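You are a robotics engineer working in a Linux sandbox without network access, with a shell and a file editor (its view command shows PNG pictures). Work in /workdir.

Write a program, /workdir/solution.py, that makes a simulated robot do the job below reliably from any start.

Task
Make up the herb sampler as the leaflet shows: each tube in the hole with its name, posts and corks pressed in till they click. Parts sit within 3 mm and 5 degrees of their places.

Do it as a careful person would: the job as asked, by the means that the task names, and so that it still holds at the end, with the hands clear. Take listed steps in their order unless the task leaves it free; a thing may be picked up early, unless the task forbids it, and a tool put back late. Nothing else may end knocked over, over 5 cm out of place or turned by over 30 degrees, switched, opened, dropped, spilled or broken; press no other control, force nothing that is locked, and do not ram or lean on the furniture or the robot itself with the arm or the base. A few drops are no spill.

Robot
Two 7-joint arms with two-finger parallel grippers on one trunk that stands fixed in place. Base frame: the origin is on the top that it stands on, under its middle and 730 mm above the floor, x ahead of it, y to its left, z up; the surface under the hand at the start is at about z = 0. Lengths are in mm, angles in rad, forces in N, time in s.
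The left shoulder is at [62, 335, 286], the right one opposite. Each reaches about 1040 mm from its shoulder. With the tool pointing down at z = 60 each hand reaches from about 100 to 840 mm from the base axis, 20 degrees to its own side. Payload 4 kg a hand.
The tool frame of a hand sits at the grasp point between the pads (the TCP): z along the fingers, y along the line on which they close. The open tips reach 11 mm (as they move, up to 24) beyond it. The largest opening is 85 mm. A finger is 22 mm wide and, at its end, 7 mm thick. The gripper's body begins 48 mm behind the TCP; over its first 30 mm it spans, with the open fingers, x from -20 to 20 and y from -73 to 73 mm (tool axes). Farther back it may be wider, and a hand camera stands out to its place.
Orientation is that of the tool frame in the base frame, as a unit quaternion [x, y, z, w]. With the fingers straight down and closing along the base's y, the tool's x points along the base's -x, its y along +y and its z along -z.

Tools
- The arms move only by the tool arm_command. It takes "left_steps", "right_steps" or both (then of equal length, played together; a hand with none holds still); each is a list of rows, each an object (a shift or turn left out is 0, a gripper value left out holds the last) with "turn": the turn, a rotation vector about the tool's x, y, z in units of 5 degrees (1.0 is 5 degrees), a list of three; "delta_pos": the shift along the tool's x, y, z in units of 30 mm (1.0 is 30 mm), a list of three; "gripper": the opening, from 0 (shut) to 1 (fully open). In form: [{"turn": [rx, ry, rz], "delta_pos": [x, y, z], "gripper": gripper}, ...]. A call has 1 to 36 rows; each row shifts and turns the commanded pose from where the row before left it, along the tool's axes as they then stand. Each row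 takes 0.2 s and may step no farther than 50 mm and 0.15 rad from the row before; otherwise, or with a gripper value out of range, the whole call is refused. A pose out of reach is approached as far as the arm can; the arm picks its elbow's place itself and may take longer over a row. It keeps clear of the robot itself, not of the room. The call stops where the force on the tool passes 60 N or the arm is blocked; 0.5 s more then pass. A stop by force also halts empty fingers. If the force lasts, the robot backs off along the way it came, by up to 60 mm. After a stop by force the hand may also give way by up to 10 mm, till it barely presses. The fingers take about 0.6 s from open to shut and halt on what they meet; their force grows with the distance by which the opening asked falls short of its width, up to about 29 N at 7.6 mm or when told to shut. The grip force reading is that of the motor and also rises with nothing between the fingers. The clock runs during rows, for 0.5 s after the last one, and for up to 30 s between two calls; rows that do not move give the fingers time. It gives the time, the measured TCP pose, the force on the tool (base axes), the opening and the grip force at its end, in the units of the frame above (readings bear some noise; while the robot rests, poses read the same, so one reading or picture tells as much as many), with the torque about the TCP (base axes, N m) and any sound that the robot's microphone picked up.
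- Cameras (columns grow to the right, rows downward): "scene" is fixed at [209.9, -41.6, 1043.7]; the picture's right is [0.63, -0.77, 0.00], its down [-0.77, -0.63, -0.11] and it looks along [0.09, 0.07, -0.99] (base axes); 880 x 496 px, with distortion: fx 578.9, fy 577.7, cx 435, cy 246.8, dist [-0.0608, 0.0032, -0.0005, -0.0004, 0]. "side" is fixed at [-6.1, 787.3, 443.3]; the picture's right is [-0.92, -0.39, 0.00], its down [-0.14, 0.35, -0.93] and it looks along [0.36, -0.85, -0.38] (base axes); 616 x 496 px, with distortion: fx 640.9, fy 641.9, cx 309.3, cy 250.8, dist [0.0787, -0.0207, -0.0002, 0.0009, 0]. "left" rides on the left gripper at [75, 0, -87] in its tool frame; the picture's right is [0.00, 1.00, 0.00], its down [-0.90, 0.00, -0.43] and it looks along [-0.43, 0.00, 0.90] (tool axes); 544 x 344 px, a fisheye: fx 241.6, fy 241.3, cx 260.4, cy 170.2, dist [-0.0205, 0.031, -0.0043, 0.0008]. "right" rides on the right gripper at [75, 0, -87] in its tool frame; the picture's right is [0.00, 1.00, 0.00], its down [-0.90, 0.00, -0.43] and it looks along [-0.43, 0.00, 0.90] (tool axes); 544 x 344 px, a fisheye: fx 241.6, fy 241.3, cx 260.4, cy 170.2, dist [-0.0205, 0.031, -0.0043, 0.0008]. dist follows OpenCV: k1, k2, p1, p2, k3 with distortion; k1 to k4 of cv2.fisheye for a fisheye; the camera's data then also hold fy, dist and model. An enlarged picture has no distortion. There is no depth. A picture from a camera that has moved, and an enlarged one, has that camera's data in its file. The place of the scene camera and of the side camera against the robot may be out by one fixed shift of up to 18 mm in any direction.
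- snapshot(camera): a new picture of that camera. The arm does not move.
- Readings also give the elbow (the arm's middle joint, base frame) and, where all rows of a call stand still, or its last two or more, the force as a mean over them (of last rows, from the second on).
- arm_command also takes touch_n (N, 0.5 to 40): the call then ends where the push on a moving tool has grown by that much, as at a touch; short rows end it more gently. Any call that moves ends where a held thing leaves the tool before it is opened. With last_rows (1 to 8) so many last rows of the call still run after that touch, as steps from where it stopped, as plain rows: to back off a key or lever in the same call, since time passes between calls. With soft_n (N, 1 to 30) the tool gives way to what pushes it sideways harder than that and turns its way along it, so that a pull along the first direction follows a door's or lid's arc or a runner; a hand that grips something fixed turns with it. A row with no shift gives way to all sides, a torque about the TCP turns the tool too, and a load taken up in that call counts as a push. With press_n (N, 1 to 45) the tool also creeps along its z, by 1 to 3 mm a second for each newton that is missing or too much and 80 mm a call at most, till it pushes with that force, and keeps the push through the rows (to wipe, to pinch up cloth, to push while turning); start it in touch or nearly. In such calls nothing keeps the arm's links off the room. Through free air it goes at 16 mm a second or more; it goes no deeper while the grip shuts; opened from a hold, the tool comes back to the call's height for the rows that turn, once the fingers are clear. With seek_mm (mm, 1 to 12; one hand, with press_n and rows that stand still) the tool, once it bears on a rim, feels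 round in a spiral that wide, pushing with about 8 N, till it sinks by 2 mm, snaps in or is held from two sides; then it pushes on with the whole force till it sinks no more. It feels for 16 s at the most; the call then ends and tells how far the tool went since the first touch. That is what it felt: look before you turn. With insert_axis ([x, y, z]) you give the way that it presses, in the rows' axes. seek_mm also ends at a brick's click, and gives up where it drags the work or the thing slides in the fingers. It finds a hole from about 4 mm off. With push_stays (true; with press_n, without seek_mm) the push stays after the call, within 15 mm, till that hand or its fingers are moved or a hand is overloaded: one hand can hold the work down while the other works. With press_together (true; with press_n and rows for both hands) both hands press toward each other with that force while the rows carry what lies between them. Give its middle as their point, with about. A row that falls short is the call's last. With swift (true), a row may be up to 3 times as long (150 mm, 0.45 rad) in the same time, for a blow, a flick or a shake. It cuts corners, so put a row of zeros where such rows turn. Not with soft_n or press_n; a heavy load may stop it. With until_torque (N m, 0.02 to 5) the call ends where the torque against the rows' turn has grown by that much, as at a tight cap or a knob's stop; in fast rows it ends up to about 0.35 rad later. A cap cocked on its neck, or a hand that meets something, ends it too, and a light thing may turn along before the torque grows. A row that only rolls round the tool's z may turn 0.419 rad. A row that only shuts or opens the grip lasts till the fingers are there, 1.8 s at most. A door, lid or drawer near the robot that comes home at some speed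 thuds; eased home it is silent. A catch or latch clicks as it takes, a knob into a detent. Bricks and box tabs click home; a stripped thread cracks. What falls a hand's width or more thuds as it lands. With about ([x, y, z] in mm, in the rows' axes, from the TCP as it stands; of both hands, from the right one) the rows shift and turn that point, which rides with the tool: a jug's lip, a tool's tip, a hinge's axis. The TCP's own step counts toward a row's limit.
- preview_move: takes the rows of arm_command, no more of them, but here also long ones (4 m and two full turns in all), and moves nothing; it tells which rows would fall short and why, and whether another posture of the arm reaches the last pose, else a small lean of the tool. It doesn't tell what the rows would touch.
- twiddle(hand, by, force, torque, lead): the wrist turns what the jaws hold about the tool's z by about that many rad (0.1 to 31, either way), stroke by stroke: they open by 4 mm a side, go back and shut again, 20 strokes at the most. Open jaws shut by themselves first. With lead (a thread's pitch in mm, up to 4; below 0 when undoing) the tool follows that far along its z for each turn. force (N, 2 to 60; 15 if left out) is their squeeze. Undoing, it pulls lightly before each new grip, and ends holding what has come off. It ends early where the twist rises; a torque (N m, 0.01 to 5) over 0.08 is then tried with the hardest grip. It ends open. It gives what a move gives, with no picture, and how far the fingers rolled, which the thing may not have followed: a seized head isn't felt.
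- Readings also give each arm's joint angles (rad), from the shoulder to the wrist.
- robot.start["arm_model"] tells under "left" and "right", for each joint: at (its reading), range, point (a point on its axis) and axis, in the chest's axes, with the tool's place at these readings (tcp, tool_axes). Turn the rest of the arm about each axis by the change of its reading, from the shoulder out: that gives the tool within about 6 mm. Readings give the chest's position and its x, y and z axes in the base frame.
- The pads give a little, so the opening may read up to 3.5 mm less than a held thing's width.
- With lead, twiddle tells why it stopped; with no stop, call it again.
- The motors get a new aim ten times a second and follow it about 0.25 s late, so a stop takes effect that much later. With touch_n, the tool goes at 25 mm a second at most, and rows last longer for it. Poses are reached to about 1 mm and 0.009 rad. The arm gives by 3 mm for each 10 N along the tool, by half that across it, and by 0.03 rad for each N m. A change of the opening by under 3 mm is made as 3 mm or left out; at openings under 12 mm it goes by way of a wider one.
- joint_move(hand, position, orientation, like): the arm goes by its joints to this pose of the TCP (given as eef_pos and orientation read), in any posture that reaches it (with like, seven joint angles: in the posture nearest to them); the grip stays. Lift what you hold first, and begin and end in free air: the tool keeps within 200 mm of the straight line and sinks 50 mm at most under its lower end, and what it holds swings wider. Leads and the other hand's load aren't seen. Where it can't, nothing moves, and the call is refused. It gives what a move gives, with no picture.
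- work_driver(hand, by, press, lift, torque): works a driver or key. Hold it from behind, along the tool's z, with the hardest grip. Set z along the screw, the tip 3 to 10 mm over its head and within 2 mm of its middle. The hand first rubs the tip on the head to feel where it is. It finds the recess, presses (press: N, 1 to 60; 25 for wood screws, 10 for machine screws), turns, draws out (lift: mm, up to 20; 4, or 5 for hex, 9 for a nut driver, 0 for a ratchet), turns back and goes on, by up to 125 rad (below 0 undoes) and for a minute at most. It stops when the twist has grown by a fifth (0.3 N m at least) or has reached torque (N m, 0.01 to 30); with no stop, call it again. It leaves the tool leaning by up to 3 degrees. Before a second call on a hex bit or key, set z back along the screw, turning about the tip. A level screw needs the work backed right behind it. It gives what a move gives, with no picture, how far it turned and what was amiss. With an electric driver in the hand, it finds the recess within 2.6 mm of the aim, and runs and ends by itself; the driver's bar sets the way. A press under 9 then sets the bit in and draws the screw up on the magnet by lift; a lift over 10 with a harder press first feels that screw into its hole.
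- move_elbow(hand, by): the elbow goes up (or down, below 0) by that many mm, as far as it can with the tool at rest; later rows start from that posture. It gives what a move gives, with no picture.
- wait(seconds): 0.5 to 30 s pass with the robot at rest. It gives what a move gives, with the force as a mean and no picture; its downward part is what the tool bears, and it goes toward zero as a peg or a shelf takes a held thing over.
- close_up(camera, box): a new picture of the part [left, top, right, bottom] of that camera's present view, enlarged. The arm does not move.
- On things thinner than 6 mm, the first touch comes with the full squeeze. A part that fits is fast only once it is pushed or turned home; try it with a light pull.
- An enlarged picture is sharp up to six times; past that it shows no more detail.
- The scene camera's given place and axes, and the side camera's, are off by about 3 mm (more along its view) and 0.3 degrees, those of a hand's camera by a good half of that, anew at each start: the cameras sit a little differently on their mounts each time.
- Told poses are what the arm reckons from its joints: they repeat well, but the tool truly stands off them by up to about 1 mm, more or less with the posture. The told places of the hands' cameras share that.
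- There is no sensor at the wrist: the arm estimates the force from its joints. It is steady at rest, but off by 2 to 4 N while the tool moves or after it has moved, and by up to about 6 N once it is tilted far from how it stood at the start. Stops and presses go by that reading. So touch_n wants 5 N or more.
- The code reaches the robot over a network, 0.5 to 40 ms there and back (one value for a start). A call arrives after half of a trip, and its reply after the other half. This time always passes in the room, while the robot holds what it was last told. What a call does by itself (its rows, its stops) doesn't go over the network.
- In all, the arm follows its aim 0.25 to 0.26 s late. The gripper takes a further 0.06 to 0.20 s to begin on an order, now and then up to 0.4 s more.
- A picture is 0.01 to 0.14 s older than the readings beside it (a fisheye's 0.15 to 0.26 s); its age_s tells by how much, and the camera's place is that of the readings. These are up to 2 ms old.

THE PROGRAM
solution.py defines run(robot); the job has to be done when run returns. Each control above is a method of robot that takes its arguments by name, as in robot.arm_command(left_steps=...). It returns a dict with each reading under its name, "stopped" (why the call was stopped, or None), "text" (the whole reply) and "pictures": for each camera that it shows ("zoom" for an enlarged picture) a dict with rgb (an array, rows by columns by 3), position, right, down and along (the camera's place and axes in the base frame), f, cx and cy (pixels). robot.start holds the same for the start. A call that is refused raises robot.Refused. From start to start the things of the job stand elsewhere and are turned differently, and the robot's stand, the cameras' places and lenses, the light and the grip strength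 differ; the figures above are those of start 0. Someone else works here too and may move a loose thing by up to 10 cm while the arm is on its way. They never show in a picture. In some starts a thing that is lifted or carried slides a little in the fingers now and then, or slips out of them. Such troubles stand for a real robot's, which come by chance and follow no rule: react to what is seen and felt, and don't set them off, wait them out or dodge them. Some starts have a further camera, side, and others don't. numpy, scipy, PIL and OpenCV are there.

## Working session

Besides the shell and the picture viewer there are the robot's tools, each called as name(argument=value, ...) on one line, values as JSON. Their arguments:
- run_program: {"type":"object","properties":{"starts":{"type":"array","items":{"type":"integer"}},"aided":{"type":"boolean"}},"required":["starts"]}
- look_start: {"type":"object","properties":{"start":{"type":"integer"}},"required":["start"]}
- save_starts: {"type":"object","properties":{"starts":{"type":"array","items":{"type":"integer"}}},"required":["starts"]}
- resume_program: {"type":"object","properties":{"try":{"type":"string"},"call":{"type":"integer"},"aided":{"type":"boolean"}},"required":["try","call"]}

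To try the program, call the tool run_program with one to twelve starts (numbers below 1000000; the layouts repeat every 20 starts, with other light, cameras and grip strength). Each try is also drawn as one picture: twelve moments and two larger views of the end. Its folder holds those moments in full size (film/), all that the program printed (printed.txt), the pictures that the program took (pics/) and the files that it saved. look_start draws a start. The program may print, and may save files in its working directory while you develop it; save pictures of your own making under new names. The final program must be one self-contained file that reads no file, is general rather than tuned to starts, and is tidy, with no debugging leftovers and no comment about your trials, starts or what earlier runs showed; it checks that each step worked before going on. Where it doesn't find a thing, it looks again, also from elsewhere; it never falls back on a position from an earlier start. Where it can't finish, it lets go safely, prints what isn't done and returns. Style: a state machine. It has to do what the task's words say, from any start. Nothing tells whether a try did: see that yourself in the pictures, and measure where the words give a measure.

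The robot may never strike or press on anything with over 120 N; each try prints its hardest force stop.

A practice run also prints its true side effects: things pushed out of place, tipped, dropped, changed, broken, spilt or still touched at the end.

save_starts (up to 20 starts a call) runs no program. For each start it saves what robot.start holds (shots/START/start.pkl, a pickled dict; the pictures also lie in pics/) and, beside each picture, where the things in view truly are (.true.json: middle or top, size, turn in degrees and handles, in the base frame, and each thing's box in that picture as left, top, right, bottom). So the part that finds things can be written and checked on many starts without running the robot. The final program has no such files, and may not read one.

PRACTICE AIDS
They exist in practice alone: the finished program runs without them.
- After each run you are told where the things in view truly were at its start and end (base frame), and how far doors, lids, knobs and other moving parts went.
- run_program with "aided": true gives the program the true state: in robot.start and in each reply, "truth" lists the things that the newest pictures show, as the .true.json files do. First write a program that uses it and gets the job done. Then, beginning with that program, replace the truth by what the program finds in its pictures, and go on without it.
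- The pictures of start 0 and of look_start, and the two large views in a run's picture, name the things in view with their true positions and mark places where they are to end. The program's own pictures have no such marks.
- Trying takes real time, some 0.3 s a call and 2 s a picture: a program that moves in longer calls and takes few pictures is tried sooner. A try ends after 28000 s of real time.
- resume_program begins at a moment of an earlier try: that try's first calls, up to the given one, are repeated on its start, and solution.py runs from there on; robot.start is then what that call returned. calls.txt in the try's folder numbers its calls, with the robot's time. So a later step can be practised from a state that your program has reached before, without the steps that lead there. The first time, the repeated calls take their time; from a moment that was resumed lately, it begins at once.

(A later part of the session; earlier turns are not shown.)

```bash
cd /workdir; ls; wc -l src/*; cat dev/build.sh; cat src/a_geometry.py src/b_vision.py
```

```text
__pycache__
dev
mont.py
pics
runs
shots
solution.py
src
start0
tab.py
  278 src/a_geometry.py
  240 src/b_vision.py
  457 src/c_arm.py
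  177 src/d_survey.py
  192 src/e_plan.py
  496 src/f_job.py
 1840 total
#!/bin/bash
cd /workdir; if [ "$1" = final ]; then cat src/[a-z]_*.py > solution.py; else cat src/[a-z]_*.py dev/debug.py > solution.py; fi; python3 -m py_compile solution.py && (python3 -m pyflakes solution.py 2>/dev/null; wc -l solution.py)
"""Make up the herb sampler in the leaflet's order: posts, rail, tubes, corks.

The parts are found and measured by matching their outlines in enlarged pictures. A planner
picks the hand, the grasp and the way, and puts a part down to take it anew where one grasp
can't bring it into its place. The class Job at the end is the state machine.
Lengths are in mm; angles are in degrees unless they are joint angles or rotation vectors.
"""
import itertools
from dataclasses import dataclass, replace

import cv2
import numpy as np
from scipy.optimize import least_squares, linear_sum_assignment
from scipy.spatial.transform import Rotation

X, Y, UP = np.eye(3)


class Trouble(Exception):
    """A step did not work."""


# ---------------------------------------------------------------- geometry

def norm(v):
    return np.linalg.norm(v, axis=-1)


def unit(v):
    v = np.asarray(v, float)
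    return v / np.maximum(norm(v), 1e-9)[..., None]


def ramp(x):
    """A cost that sets in softly above zero."""
    return np.maximum(x, 0) ** 2


def rotation(vector):
    return cv2.Rodrigues(np.asarray(vector, float))[0]


def rotation_vector(R):
    return Rotation.from_matrix(R).as_rotvec()


def heading(yaw):
    return np.array([np.cos(np.radians(yaw)), np.sin(np.radians(yaw)), 0.0])


def azimuth(v):
    return np.degrees(np.arctan2(v[1], v[0]))


def wrap(angle):
    return (angle + 180) % 360 - 180


def leaning(yaw, pitch=0.0):
    """Axes whose z leans from the vertical toward the heading yaw."""
    return rotation(np.radians(yaw) * UP) @ rotation([0, np.radians(pitch), 0])


class Pose:
    """A place p with axes R."""

    def __init__(self, p=(0, 0, 0), R=np.eye(3)):
        self.p, self.R = np.array(p, float), R

    def __matmul__(self, other):
        return Pose(self.world(other.p), self.R @ other.R)

    def world(self, points):
        return np.asarray(points) @ self.R.T + self.p

    def local(self, points):
        return (points - self.p) @ self.R

    def inverse(self):
        return Pose(-self.p @ self.R, self.R.T)

    def moved(self, shift, turn=(0, 0, 0)):
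        """Shifted, and turned about its own place, in the outer axes."""
        return Pose(self.p + shift, rotation(turn) @ self.R)

    def apart(self, other):
        return norm(self.p - other.p), np.degrees(norm(rotation_vector(self.R.T @ other.R)))

    @property
    def axis(self):
        return self.R[:, 2]


# ---------------------------------------------------------------- shapes

def circle(centre, radius, step):
    """Points and tangents of a level circle."""
    angle = np.linspace(0, 2 * np.pi, 2 * max(5, round(np.pi * radius / step)), endpoint=False)
    out = np.c_[np.cos(angle), np.sin(angle), 0 * angle]
    return np.asarray(centre) + radius * out, np.c_[-out[:, 1], out[:, 0], out[:, 2]]


def line(a, b, step):
    a, b = np.asarray(a, float), np.asarray(b, float)
    count = max(1, round(norm(b - a) / step))
    return a + np.outer((np.arange(count) + 0.5) / count, b - a), np.tile(unit(b - a), (count, 1))


def edge_rows(points, tangents, weight):
    """Outline samples as rows of place, tangent and weight."""
    return np.c_[points, tangents, np.broadcast_to(weight, len(points))]


class Turned:
    """A solid of revolution: its profile of (radius, height) from bottom to top, and circles
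    (radius, height) that show on its top."""

    def __init__(self, name, profile, marks=()):
        self.name, self.profile, self.marks = name, np.array(profile, float), marks
        self.radius, self.top = self.profile.max(0)
        self.size = np.hypot(self.radius, self.top)
        self.sides = np.diff(self.profile, axis=0)
        self.normals = unit(self.sides[:, ::-1] * [1, -1])
        heights = np.linspace(-1, 1, 2 + int(self.top / 4)) * (self.top - 5)
        self.balls = np.c_[np.outer(heights, UP), self.radius_at(heights)]

    def height(self, pitch):
        """How high its middle is when it rests with its axis leaning by pitch."""
        return (self.profile @ [abs(np.sin(np.radians(pitch))), -np.cos(np.radians(pitch))]).max()

    def radius_at(self, z):
        return np.interp(z, self.profile[:, 1], self.profile[:, 0], left=-1, right=-1)

    def distance(self, points):
        r, z = np.hypot(points[..., 0], points[..., 1]), points[..., 2]
        offset = np.stack([r, z], -1)[..., None, :] - self.profile[:-1]
        share = np.clip((offset * self.sides).sum(-1) / (self.sides ** 2).sum(-1), 0, 1)
        gap = norm(offset - share[..., None] * self.sides).min(-1)
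        return np.where(r < self.radius_at(z), -gap, gap)

    def flanks(self, eye, low, high, step):
        """The two lines along which the eye grazes the side between two profile points."""
        nr, nz = unit([high[1] - low[1], low[0] - high[0]])
        cosine = (nr * low[0] + nz * (low[1] - eye[2])) / (nr * norm(eye[:2]) + 1e-9)
        for sign in (-1, 1) if abs(cosine) < 1 else ():
            out = heading(azimuth(eye) + sign * np.degrees(np.arccos(cosine)))
            yield line(low[0] * out + low[1] * UP, high[0] * out + high[1] * UP, step)

    def outline(self, eye, step):
        rows = [edge_rows(*circle(z * UP, r, step), 0.7) for r, z in self.marks]
        for k, (r, z) in enumerate(self.profile[1:-1]):
            points, tangents = circle(z * UP, r, step)
            sight = unit(eye - points)
            sight = np.c_[(sight[:, :2] * points[:, :2]).sum(1) / r, sight[:, 2]]
            below, above = (sight @ self.normals[k:k + 2].T > 0).T
            crease = 0.5 * (1 - self.normals[k] @ self.normals[k + 1])
            rows.append(edge_rows(points, tangents, (below ^ above) + crease * (below & above)))
        for low, high in zip(self.profile, self.profile[1:]):
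            if high[1] - low[1] > 2:
                rows += [edge_rows(*flank, 1) for flank in self.flanks(eye, low, high, step)]
        rows = np.vstack(rows)
        rows = rows[rows[:, 6] > 0]
        rays = rows[:, :3] + np.geomspace(0.7, 2 * self.size, 14)[:, None, None] * unit(
            eye - rows[:, :3])
        inside = np.hypot(rays[..., 0], rays[..., 1]) < self.radius_at(rays[..., 2]) - 0.1
        return rows[~inside.any(0)]


class Tube(Turned):
    """A glass tube; what shows best is its coloured band and the herbs in it."""
    BAND, BAND_RADIUS, HERBS, HERB_RADIUS = (17.0, 37.0), 12.7, 37.3, 10.8

    def __init__(self):
        super().__init__('tube', [(0, -57.5), (12.5, -57.5), (12.5, 57.5), (0, 57.5)])

    def outline(self, eye, step):
        r, band, rows = self.radius, self.BAND_RADIUS, []
        for radius, z, weight, all_round in (
                (band, self.BAND[0], 1, False), (band, self.BAND[1], 1, False),
                (self.HERB_RADIUS, self.HERBS, 1, eye[2] > self.HERBS),
                (r, self.top, 0.4, True), (r, -self.top, 0.3, False)):
            points, tangents = circle(z * UP, radius, step)
            front = ((eye - points)[:, :2] * points[:, :2]).sum(1) > 0
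            rows.append(edge_rows(points, tangents, weight)[front | all_round])
        levels = (-self.top, *self.BAND, self.top)
        for low, high, radius, weight in zip(levels, levels[1:], (r, band, r), (0.4, 1, 0.4)):
            rows += [edge_rows(*flank, weight)
                     for flank in self.flanks(eye, (radius, low), (radius, high), step)]
        return np.vstack(rows)

    def colour_spots(self, eye):
        """Places on the band that face the eye."""
        return np.array([self.radius * heading(azimuth(eye) + turn) + z * UP
                         for turn in range(-50, 51, 10)
                         for z in np.linspace(self.BAND[0] + 3, self.BAND[1] - 3, 5)])


class Plate:
    """A flat box, with circles (x, y, height over the top, radius) that show on it."""

    def __init__(self, name, size, marks=(), corner=0.0):
        self.name, self.half, self.marks, self.corner = name, np.array(size) / 2, marks, corner
        self.radius, self.top, self.size = self.half[1], self.half[2], norm(self.half)
        ball = max(self.top, self.radius / 5)
        spread = [np.linspace(ball - h, h - ball, 1 + int(h / ball)) for h in self.half[:2]]
        self.balls = np.array([(x, y, 0, ball) for x, y in itertools.product(*spread)])

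    def height(self, pitch):
        return self.top

    def distance(self, points):
        out = np.abs(points) - self.half
        return norm(np.maximum(out, 0)) + np.minimum(out.max(-1), 0)

    def outline(self, eye, step):
        top = np.copysign(self.top, eye[2]) * UP
        rows = [edge_rows(*circle(top + place, r, min(step, r / 2)), 1) for *place, r in self.marks]
        for k, sign in itertools.product((0, 1), (-1, 1)):
            middle = sign * self.half[k] * np.eye(3)[k]
            reach = (self.half[1 - k] - self.corner) * np.eye(3)[1 - k]
            points, tangents = line(middle - reach, middle + reach, 1.5 * step)
            shows = sign * eye[k] - self.half[k] > 0.1 * abs(eye[2])
            rows.append(edge_rows(points + top, tangents, 0.5 if shows else 1))
            if shows:
                rows.append(edge_rows(points - top, tangents, 0.5))
        return np.vstack(rows)


TUBE_HOLES = (-84, -42, 0, 42, 84)
POST_HOLES = (-118, 118)
LABEL_ROW = -24
CUP_PLACES = ((200, 0), (260, 0), (200, 70), (260, 70), (320, 70))
RING_PLACES = ((-200, -70), (-260, -70))
BOARD = Plate('board', (720, 240, 10), [(*place, 28, 19.5) for place in CUP_PLACES] +
              [(*place, 10, r) for place in RING_PLACES for r in (5.75, 11.5)])
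BASE = Plate('base', (270, 64, 22),
             [(x, 0, 0, 13.3) for x in TUBE_HOLES] + [(x, 0, 0, 5.2) for x in POST_HOLES], 4)
RAIL = Plate('rail', (270, 42, 12),
             [(x, 0, 0, 13.3) for x in TUBE_HOLES] + [(x, 0, 0, 5.7) for x in POST_HOLES], 4)
LEAFLET = Plate('leaflet', (420, 300, 2))
POST = Turned('post', [(0, -35), (3.8, -35), (5, -33.8), (5, -24), (9, -24), (9, 24), (5, 24),
                       (5, 33.8), (3.8, 35), (0, 35)])
CORK = Turned('cork', [(0, -13), (8.2, -13), (10, -11), (10, -0.5), (13.94, -0.5), (13.94, 11),
                       (12.5, 13), (0, 13)])
TUBE = Tube()
CUP = Turned('cup', [(0, -14), (19.5, -14), (19.5, 14), (0, 14)], [(13.5, 14)])
RING = Turned('ring', [(0, -5), (11.5, -5), (11.5, 5), (0, 5)], [(5.75, 5)])
BOARD_TOP = 2 * BOARD.top

# The parts in the leaflet's order, with their middles (x, z) in the axes of the base.
SEATS = {POST: [(x, 35.0) for x in POST_HOLES], RAIL: [(0, 65.0)],
         TUBE: [(x, 57.0) for x in TUBE_HOLES], CORK: [(x, 115.5) for x in TUBE_HOLES]}


@dataclass(eq=False)
class Thing:
    shape: object
    pose: Pose
    score: float = 0.0          # how well its outline matched when last seen
    hues: object = None         # of a tube: how far its colour is from that of each label
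    herb: int = None            # of a tube: the number of the label that it belongs to
    top_known: bool = True      # of a post: whether its axis is known to point to its top
    seat: int = None            # the number of the place in the rack where it is
    done: bool = False
    former: tuple = ()          # the poses from which it has been taken up

    def at(self, pose):
        return replace(self, pose=pose)

    def distance(self, points):
        return self.shape.distance(self.pose.local(points))

    def balls(self):
        return np.c_[self.pose.world(self.shape.balls[:, :3]), self.shape.balls[:, 3]]

    def outline(self, eye, step):
        rows = self.shape.outline(self.pose.local(eye), step)
        return self.pose.world(rows[:, :3]), rows[:, 3:6] @ self.pose.R.T, rows[:, 6]


# ---------------------------------------------------------------- seeing

COLOUR_AXES = np.array([[0.3, 0.5, 0.2], [2.4, -2.4, 0.0], [0.9, 0.9, -1.8]], np.float32)
LINEAR_LIGHT = (np.arange(256, dtype=np.float32) / 255) ** np.float32(2.2)
FAINT_EDGE = 0.13
NO_BALLS = np.zeros((0, 4))


def sample(image, pixels):
    pixels = pixels.astype(np.float32)
    return cv2.remap(image, pixels[..., 0], pixels[..., 1], cv2.INTER_LINEAR)


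def edge_tensor(rgb, blur):
    """The products xx, xy, yy of the colour gradient, and what they come to at a faint edge."""
    image = cv2.GaussianBlur(cv2.transform(cv2.LUT(rgb, LINEAR_LIGHT), COLOUR_AXES), (0, 0), blur)
    gx, gy = (cv2.Sobel(image, cv2.CV_32F, *order, scale=2.5 * blur / 8)
              for order in ((1, 0), (0, 1)))
    faint = FAINT_EDGE * (image[..., 0] + 0.012)
    return np.dstack([(gx * gx).sum(2), (gx * gy).sum(2), (gy * gy).sum(2), faint * faint])


def edge_across(tensor, nx, ny):
    """The contrast across a direction, and from 0 to 1 how surely an edge runs square to it."""
    xx, xy, yy, faint = np.moveaxis(tensor, -1, 0)
    across = np.maximum(nx * nx * xx + 2 * nx * ny * xy + ny * ny * yy, 0)
    share = across / (xx + yy + 1e-12)
    return np.sqrt(across), across / (across + faint + 1e-12) * share * share * share


class View:
    """A picture and its camera. fix corrects the camera's told pose; blockers are balls
    (x, y, z, radius) that hide what lies behind them."""

    def __init__(self, picture, fix=Pose(), blockers=NO_BALLS):
        self.picture, self.blockers = picture, blockers
        self.rgb = np.ascontiguousarray(picture['rgb'], np.uint8)
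        axes = np.array([picture[name] for name in ('right', 'down', 'along')], float).T
        self.pose = fix @ Pose(picture['position'], axes)
        self.size = np.array(self.rgb.shape[1::-1])
        self.tensor = None

    def project(self, points):
        data = self.picture
        x, y, z = np.moveaxis(self.pose.local(points), -1, 0)
        if data.get('model') == 'fisheye':
            off_axis = np.hypot(x, y) + 1e-9
            angle = np.arctan2(off_axis, z)
            gain = angle * np.polyval(np.r_[data['dist'][::-1], 1], angle ** 2) / off_axis
        else:
            gain = 1 / np.maximum(z, 1)
            if data.get('dist') is not None:
                gain = gain * np.polyval([*data['dist'][1::-1], 1], (x * x + y * y) * gain ** 2)
        return np.stack([x * gain * data['f'] + data['cx'],
                         y * gain * data.get('fy', data['f']) + data['cy']], -1)

    def pixel(self, point):
        """How many mm a pixel spans at a point."""
        return norm(point - self.pose.p) / self.picture['f']

    def covers(self, points, border=3):
        pixels = self.project(points)
        return ((pixels > border) & (pixels < self.size - 1 - border)).all(-1)

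    def shows(self, points, blockers=NO_BALLS):
        balls = np.vstack([self.blockers, blockers])
        rays, centres = points - self.pose.p, balls[:, :3] - self.pose.p
        along = unit(rays) @ centres.T
        depth = balls[:, 3] ** 2 - (centres ** 2).sum(1) + along ** 2
        hidden = (depth > 0) & (along > 0) & (along < norm(rays)[:, None])
        return self.covers(points) & ~hidden.any(1)

    def colours(self, points):
        return sample(self.rgb, self.project(points)[None])[0].astype(float)

    def edges_near(self, points, tangents, reach):
        """For each outline point its normal in the picture, and the offsets (in pixels) and
        strengths of the edges that cross that normal."""
        if self.tensor is None:
            self.tensor = edge_tensor(self.rgb, 1.1)
        pixels = self.project(points)
        normals = unit(self.project(points + 0.1 * tangents) - pixels)[:, ::-1] * [1, -1]
        offsets = np.arange(-np.ceil(reach) - 2, np.ceil(reach) + 3)
        strip = sample(self.tensor, pixels[:, None] + offsets[:, None] * normals[:, None])
        contrast, sure = edge_across(strip, normals[:, :1], normals[:, 1:])
        before, here, after = contrast[:, :-2], contrast[:, 1:-1], contrast[:, 2:]
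        peak = (here > before) & (here >= after)
        shift = 0.5 * (after - before) / np.maximum(2 * here - before - after, 1e-12)
        return normals, offsets[1:-1] + peak * shift, peak * sure[:, 1:-1]


def enlarged(robot, camera, lens, points, margin):
    """A close-up of the part of a camera's present view, lens, that holds the points."""
    points = np.reshape(points, (-1, 3))
    pixels = np.clip(lens.project(points), 0, lens.size)
    border = max(margin / lens.pixel(points.mean(0)), 4)
    low = np.maximum(pixels.min(0) - border, 0)
    high = np.minimum(pixels.max(0) + border, lens.size)
    return robot.close_up(camera=camera, box=[int(v) for v in (*low, *high)])['pictures']['zoom']


def search(view, templates, low, high, cell, least, count):
    """Slide things that stand at x = y = 0 over an area of the table and return the best hits."""
    eye, level = view.pose.p, np.mean([t.pose.p[2] for t in templates])
    outlines = [t.outline(eye - [*(low + high) / 2, 0], 4 * cell)[0] for t in templates]
    relief = max(np.abs(points[:, 2] - level).max() for points in outlines)
    slant = 1.2 * norm(np.maximum(abs(low - eye[:2]), abs(high - eye[:2]))) / (eye[2] - level)
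    rim = int((max(norm(o[:, :2]).max() for o in outlines) + 2 * relief * slant) / cell) + 4
    cells = np.ceil((high - low) / cell).astype(int)
    maps = edge_maps(view, low - rim * cell, cells + 2 * rim, cell, level)
    window = max(20, int(2 * (eye[2] - level) / relief))
    best, which = np.zeros(cells, np.float32), np.zeros(cells, int)
    for xs, ys in itertools.product(*(np.array_split(np.arange(n), -(-n // window))
                                      for n in cells)):
        anchor = np.r_[low + cell * np.array([xs.mean(), ys.mean()]), 0]
        area = np.s_[xs[0]:xs[-1] + 1, ys[0]:ys[-1] + 1]
        for number, template in enumerate(templates):
            spots, bins, weights = flat_outline(template, eye - anchor, level, 3 * cell)
            corners = np.clip(np.round(spots / cell).astype(int), -rim, rim) + rim + [xs[0], ys[0]]
            total = np.zeros((len(xs), len(ys)), np.float32)
            for (i, j), k, weight in zip(corners, bins, weights / weights.sum()):
                cv2.scaleAdd(maps[k, i:i + len(xs), j:j + len(ys)], weight, total, total)
            which[area][total > best[area]] = number
            best[area] = np.maximum(best[area], total)
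    peaks = np.argwhere((best >= cv2.dilate(best, np.ones((9, 9)))) & (best > least))
    hits = []
    for i, j in sorted(peaks, key=lambda peak: -best[tuple(peak)])[:count]:
        template = templates[which[i, j]]
        hits.append(template.at(template.pose.moved(np.r_[low + cell * np.array([i, j]), 0])))
    return hits


def edge_maps(view, low, cells, cell, level):
    """The picture laid onto a level plane: how sure an edge is in each of eight directions."""
    fine = int(np.clip(round(cell / view.pixel(np.r_[low + cells * cell / 2, level])), 2, 4))
    xs, ys = (start + cell * ((np.arange(n * fine) + 0.5) / fine - 0.5)
              for start, n in zip(low, cells))
    plane = np.stack(np.meshgrid(xs, ys, [level], indexing='ij'), -1)[:, :, 0]
    tensor = edge_tensor(sample(view.rgb, view.project(plane)), 1.0)
    tensor *= cv2.erode(view.covers(plane).astype(np.uint8), np.ones((7, 7)))[..., None]
    maps = []
    for angle in np.arange(8, dtype=np.float32) * np.float32(np.pi / 8):
        sure = cv2.dilate(edge_across(tensor, np.cos(angle), -np.sin(angle))[1], np.ones((3, 3)))
        maps.append(cv2.GaussianBlur(cv2.resize(sure, None, fx=1 / fine, fy=1 / fine,
                                                interpolation=cv2.INTER_AREA), (0, 0), 0.6))
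    return np.array(maps)


def flat_outline(thing, eye, level, step):
    """A thing's outline as the eye throws it onto a level plane, with each piece's direction."""
    points, tangents, weights = thing.outline(eye, step)
    spots, ahead = ((eye + (p - eye) * (eye[2] - level) / (eye[2] - p[:, 2:]))[:, :2]
                    for p in (points, points + 0.1 * tangents))
    bins = np.round(np.arctan2(*(ahead - spots).T[::-1]) / (np.pi / 8)).astype(int) % 8
    return spots, bins, weights


def freedoms(shifts=(), turns=()):
    """The ways in which a thing may be off, as rows of shift and turn of the likely size."""
    return np.array([np.r_[v, 0, 0, 0] for v in shifts] +
                    [np.r_[0, 0, 0, np.radians(v)] for v in turns])


def fit(views, thing, ways, reach, blockers=NO_BALLS):
    """Move a thing along the given ways, by about reach at most, till its outline lies on the
    pictures' edges. Returns it with the share of its outline that matched as its score."""
    finest = max(0.12, 0.8 * min(view.pixel(thing.pose.p) for view in views))
    step = np.clip(thing.shape.size / 40, 0.8, 3.0)
    amounts, fitted = np.zeros(len(ways)), thing
    widths = np.geomspace(max(reach / 5, 2 * finest), finest, 4)
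    for width in widths:
        wide = width == widths[0]
        parts = [edge_evidence(view, fitted, ways, step, 1.3 * reach if wide else 4 * width, width,
                               blockers) for view in views]
        parts = [part for part in parts if part]
        if not parts:
            return replace(thing, score=0.0)
        change = best_guess(parts, len(ways)) if wide else np.zeros(len(ways))
        for _ in range(5):
            matrix, pull = np.eye(len(ways)), -amounts
            for slopes, offsets, strengths, weights in parts:
                near = strengths * np.exp(-0.5 * (offsets - (slopes @ change)[:, None]) ** 2)
                share = near * (0.3 * weights / (near.sum(1) + 0.1))[:, None]
                matrix = matrix + slopes.T @ (slopes * share.sum(1)[:, None])
                pull = pull + slopes.T @ (share * offsets).sum(1)
            change = np.linalg.solve(matrix, pull)
        amounts = amounts + change
        fitted = thing.at(thing.pose.moved(*np.split(amounts @ ways, 2)))
    matched = sum(weights @ (strengths * np.exp(-(offsets - (slopes @ change)[:, None]) ** 2 / 8))
                  .max(1) for slopes, offsets, strengths, weights in parts)
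    fitted.score = matched / (sum(part[3].sum() for part in parts) + 8)
    return fitted


def edge_evidence(view, thing, ways, step, reach, width, blockers):
    """How each outline point moves with each way, and the edges near it, in units of width."""
    points, tangents, weights = thing.outline(view.pose.p, step)
    seen = view.shows(points, blockers)
    if seen.sum() < 12:
        return None
    points, pixel = points[seen], view.pixel(thing.pose.p)
    normals, offsets, strengths = view.edges_near(points, tangents[seen], reach / pixel)
    motions = ways[:, None, :3] + np.cross(ways[:, None, 3:], points - thing.pose.p)
    slopes = ((view.project(points + 0.01 * motions) - view.project(points)) * normals).sum(2) * 100
    scale = min(pixel / width, 1.25)
    return slopes.T * scale, offsets * scale, strengths, weights[seen]


def best_guess(parts, size):
    """Of many guesses at how far a thing is off, the one that puts most outline on edges."""
    guesses = np.random.default_rng(0).normal(size=(1500, size)) * np.linspace(0, 1.3, 1500)[:, None]
    merit = -0.002 * (guesses ** 2).sum(1) * sum(part[3].sum() for part in parts)
    for slopes, offsets, strengths, weights in parts:
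        span = int(2 * np.abs(offsets).max()) + 4
        grid = np.arange(-span, span + 1) / 2
        table = (strengths[:, None] * np.exp(-0.5 * (offsets[:, None] - grid[:, None]) ** 2)).max(2)
        index = np.clip(np.round(2 * guesses @ slopes.T).astype(int) + span, 0, 2 * span)
        merit += table[np.arange(len(table)), index] @ weights
    return guesses[np.argmax(merit)]


def mount_error(tools, sightings):
    """How a hand camera sits off its told place, in the tool's axes, from where the base seemed
    to be at several tool poses."""
    ends = np.outer(POST_HOLES, (1, 0, 0)) + BASE.top * UP
    first = Pose([*sightings[0].p[:2], BOARD_TOP + BASE.top],
                 leaning(azimuth(sightings[0].R[:, 0])))

    def error(x):
        return Pose(x[:3], rotation(x[3:6]))

    def misfit(x):
        base = first.moved([x[6], x[7], 0], x[8] * UP).world(ends)
        gaps = [(tool @ error(x) @ tool.inverse() @ seen).world(ends) - base
                for tool, seen in zip(tools, sightings)]
        return np.r_[np.ravel(gaps) / 0.25, x[:3] / 4, x[3:6] / 0.004]

    return error(least_squares(misfit, np.zeros(9)).x)
```

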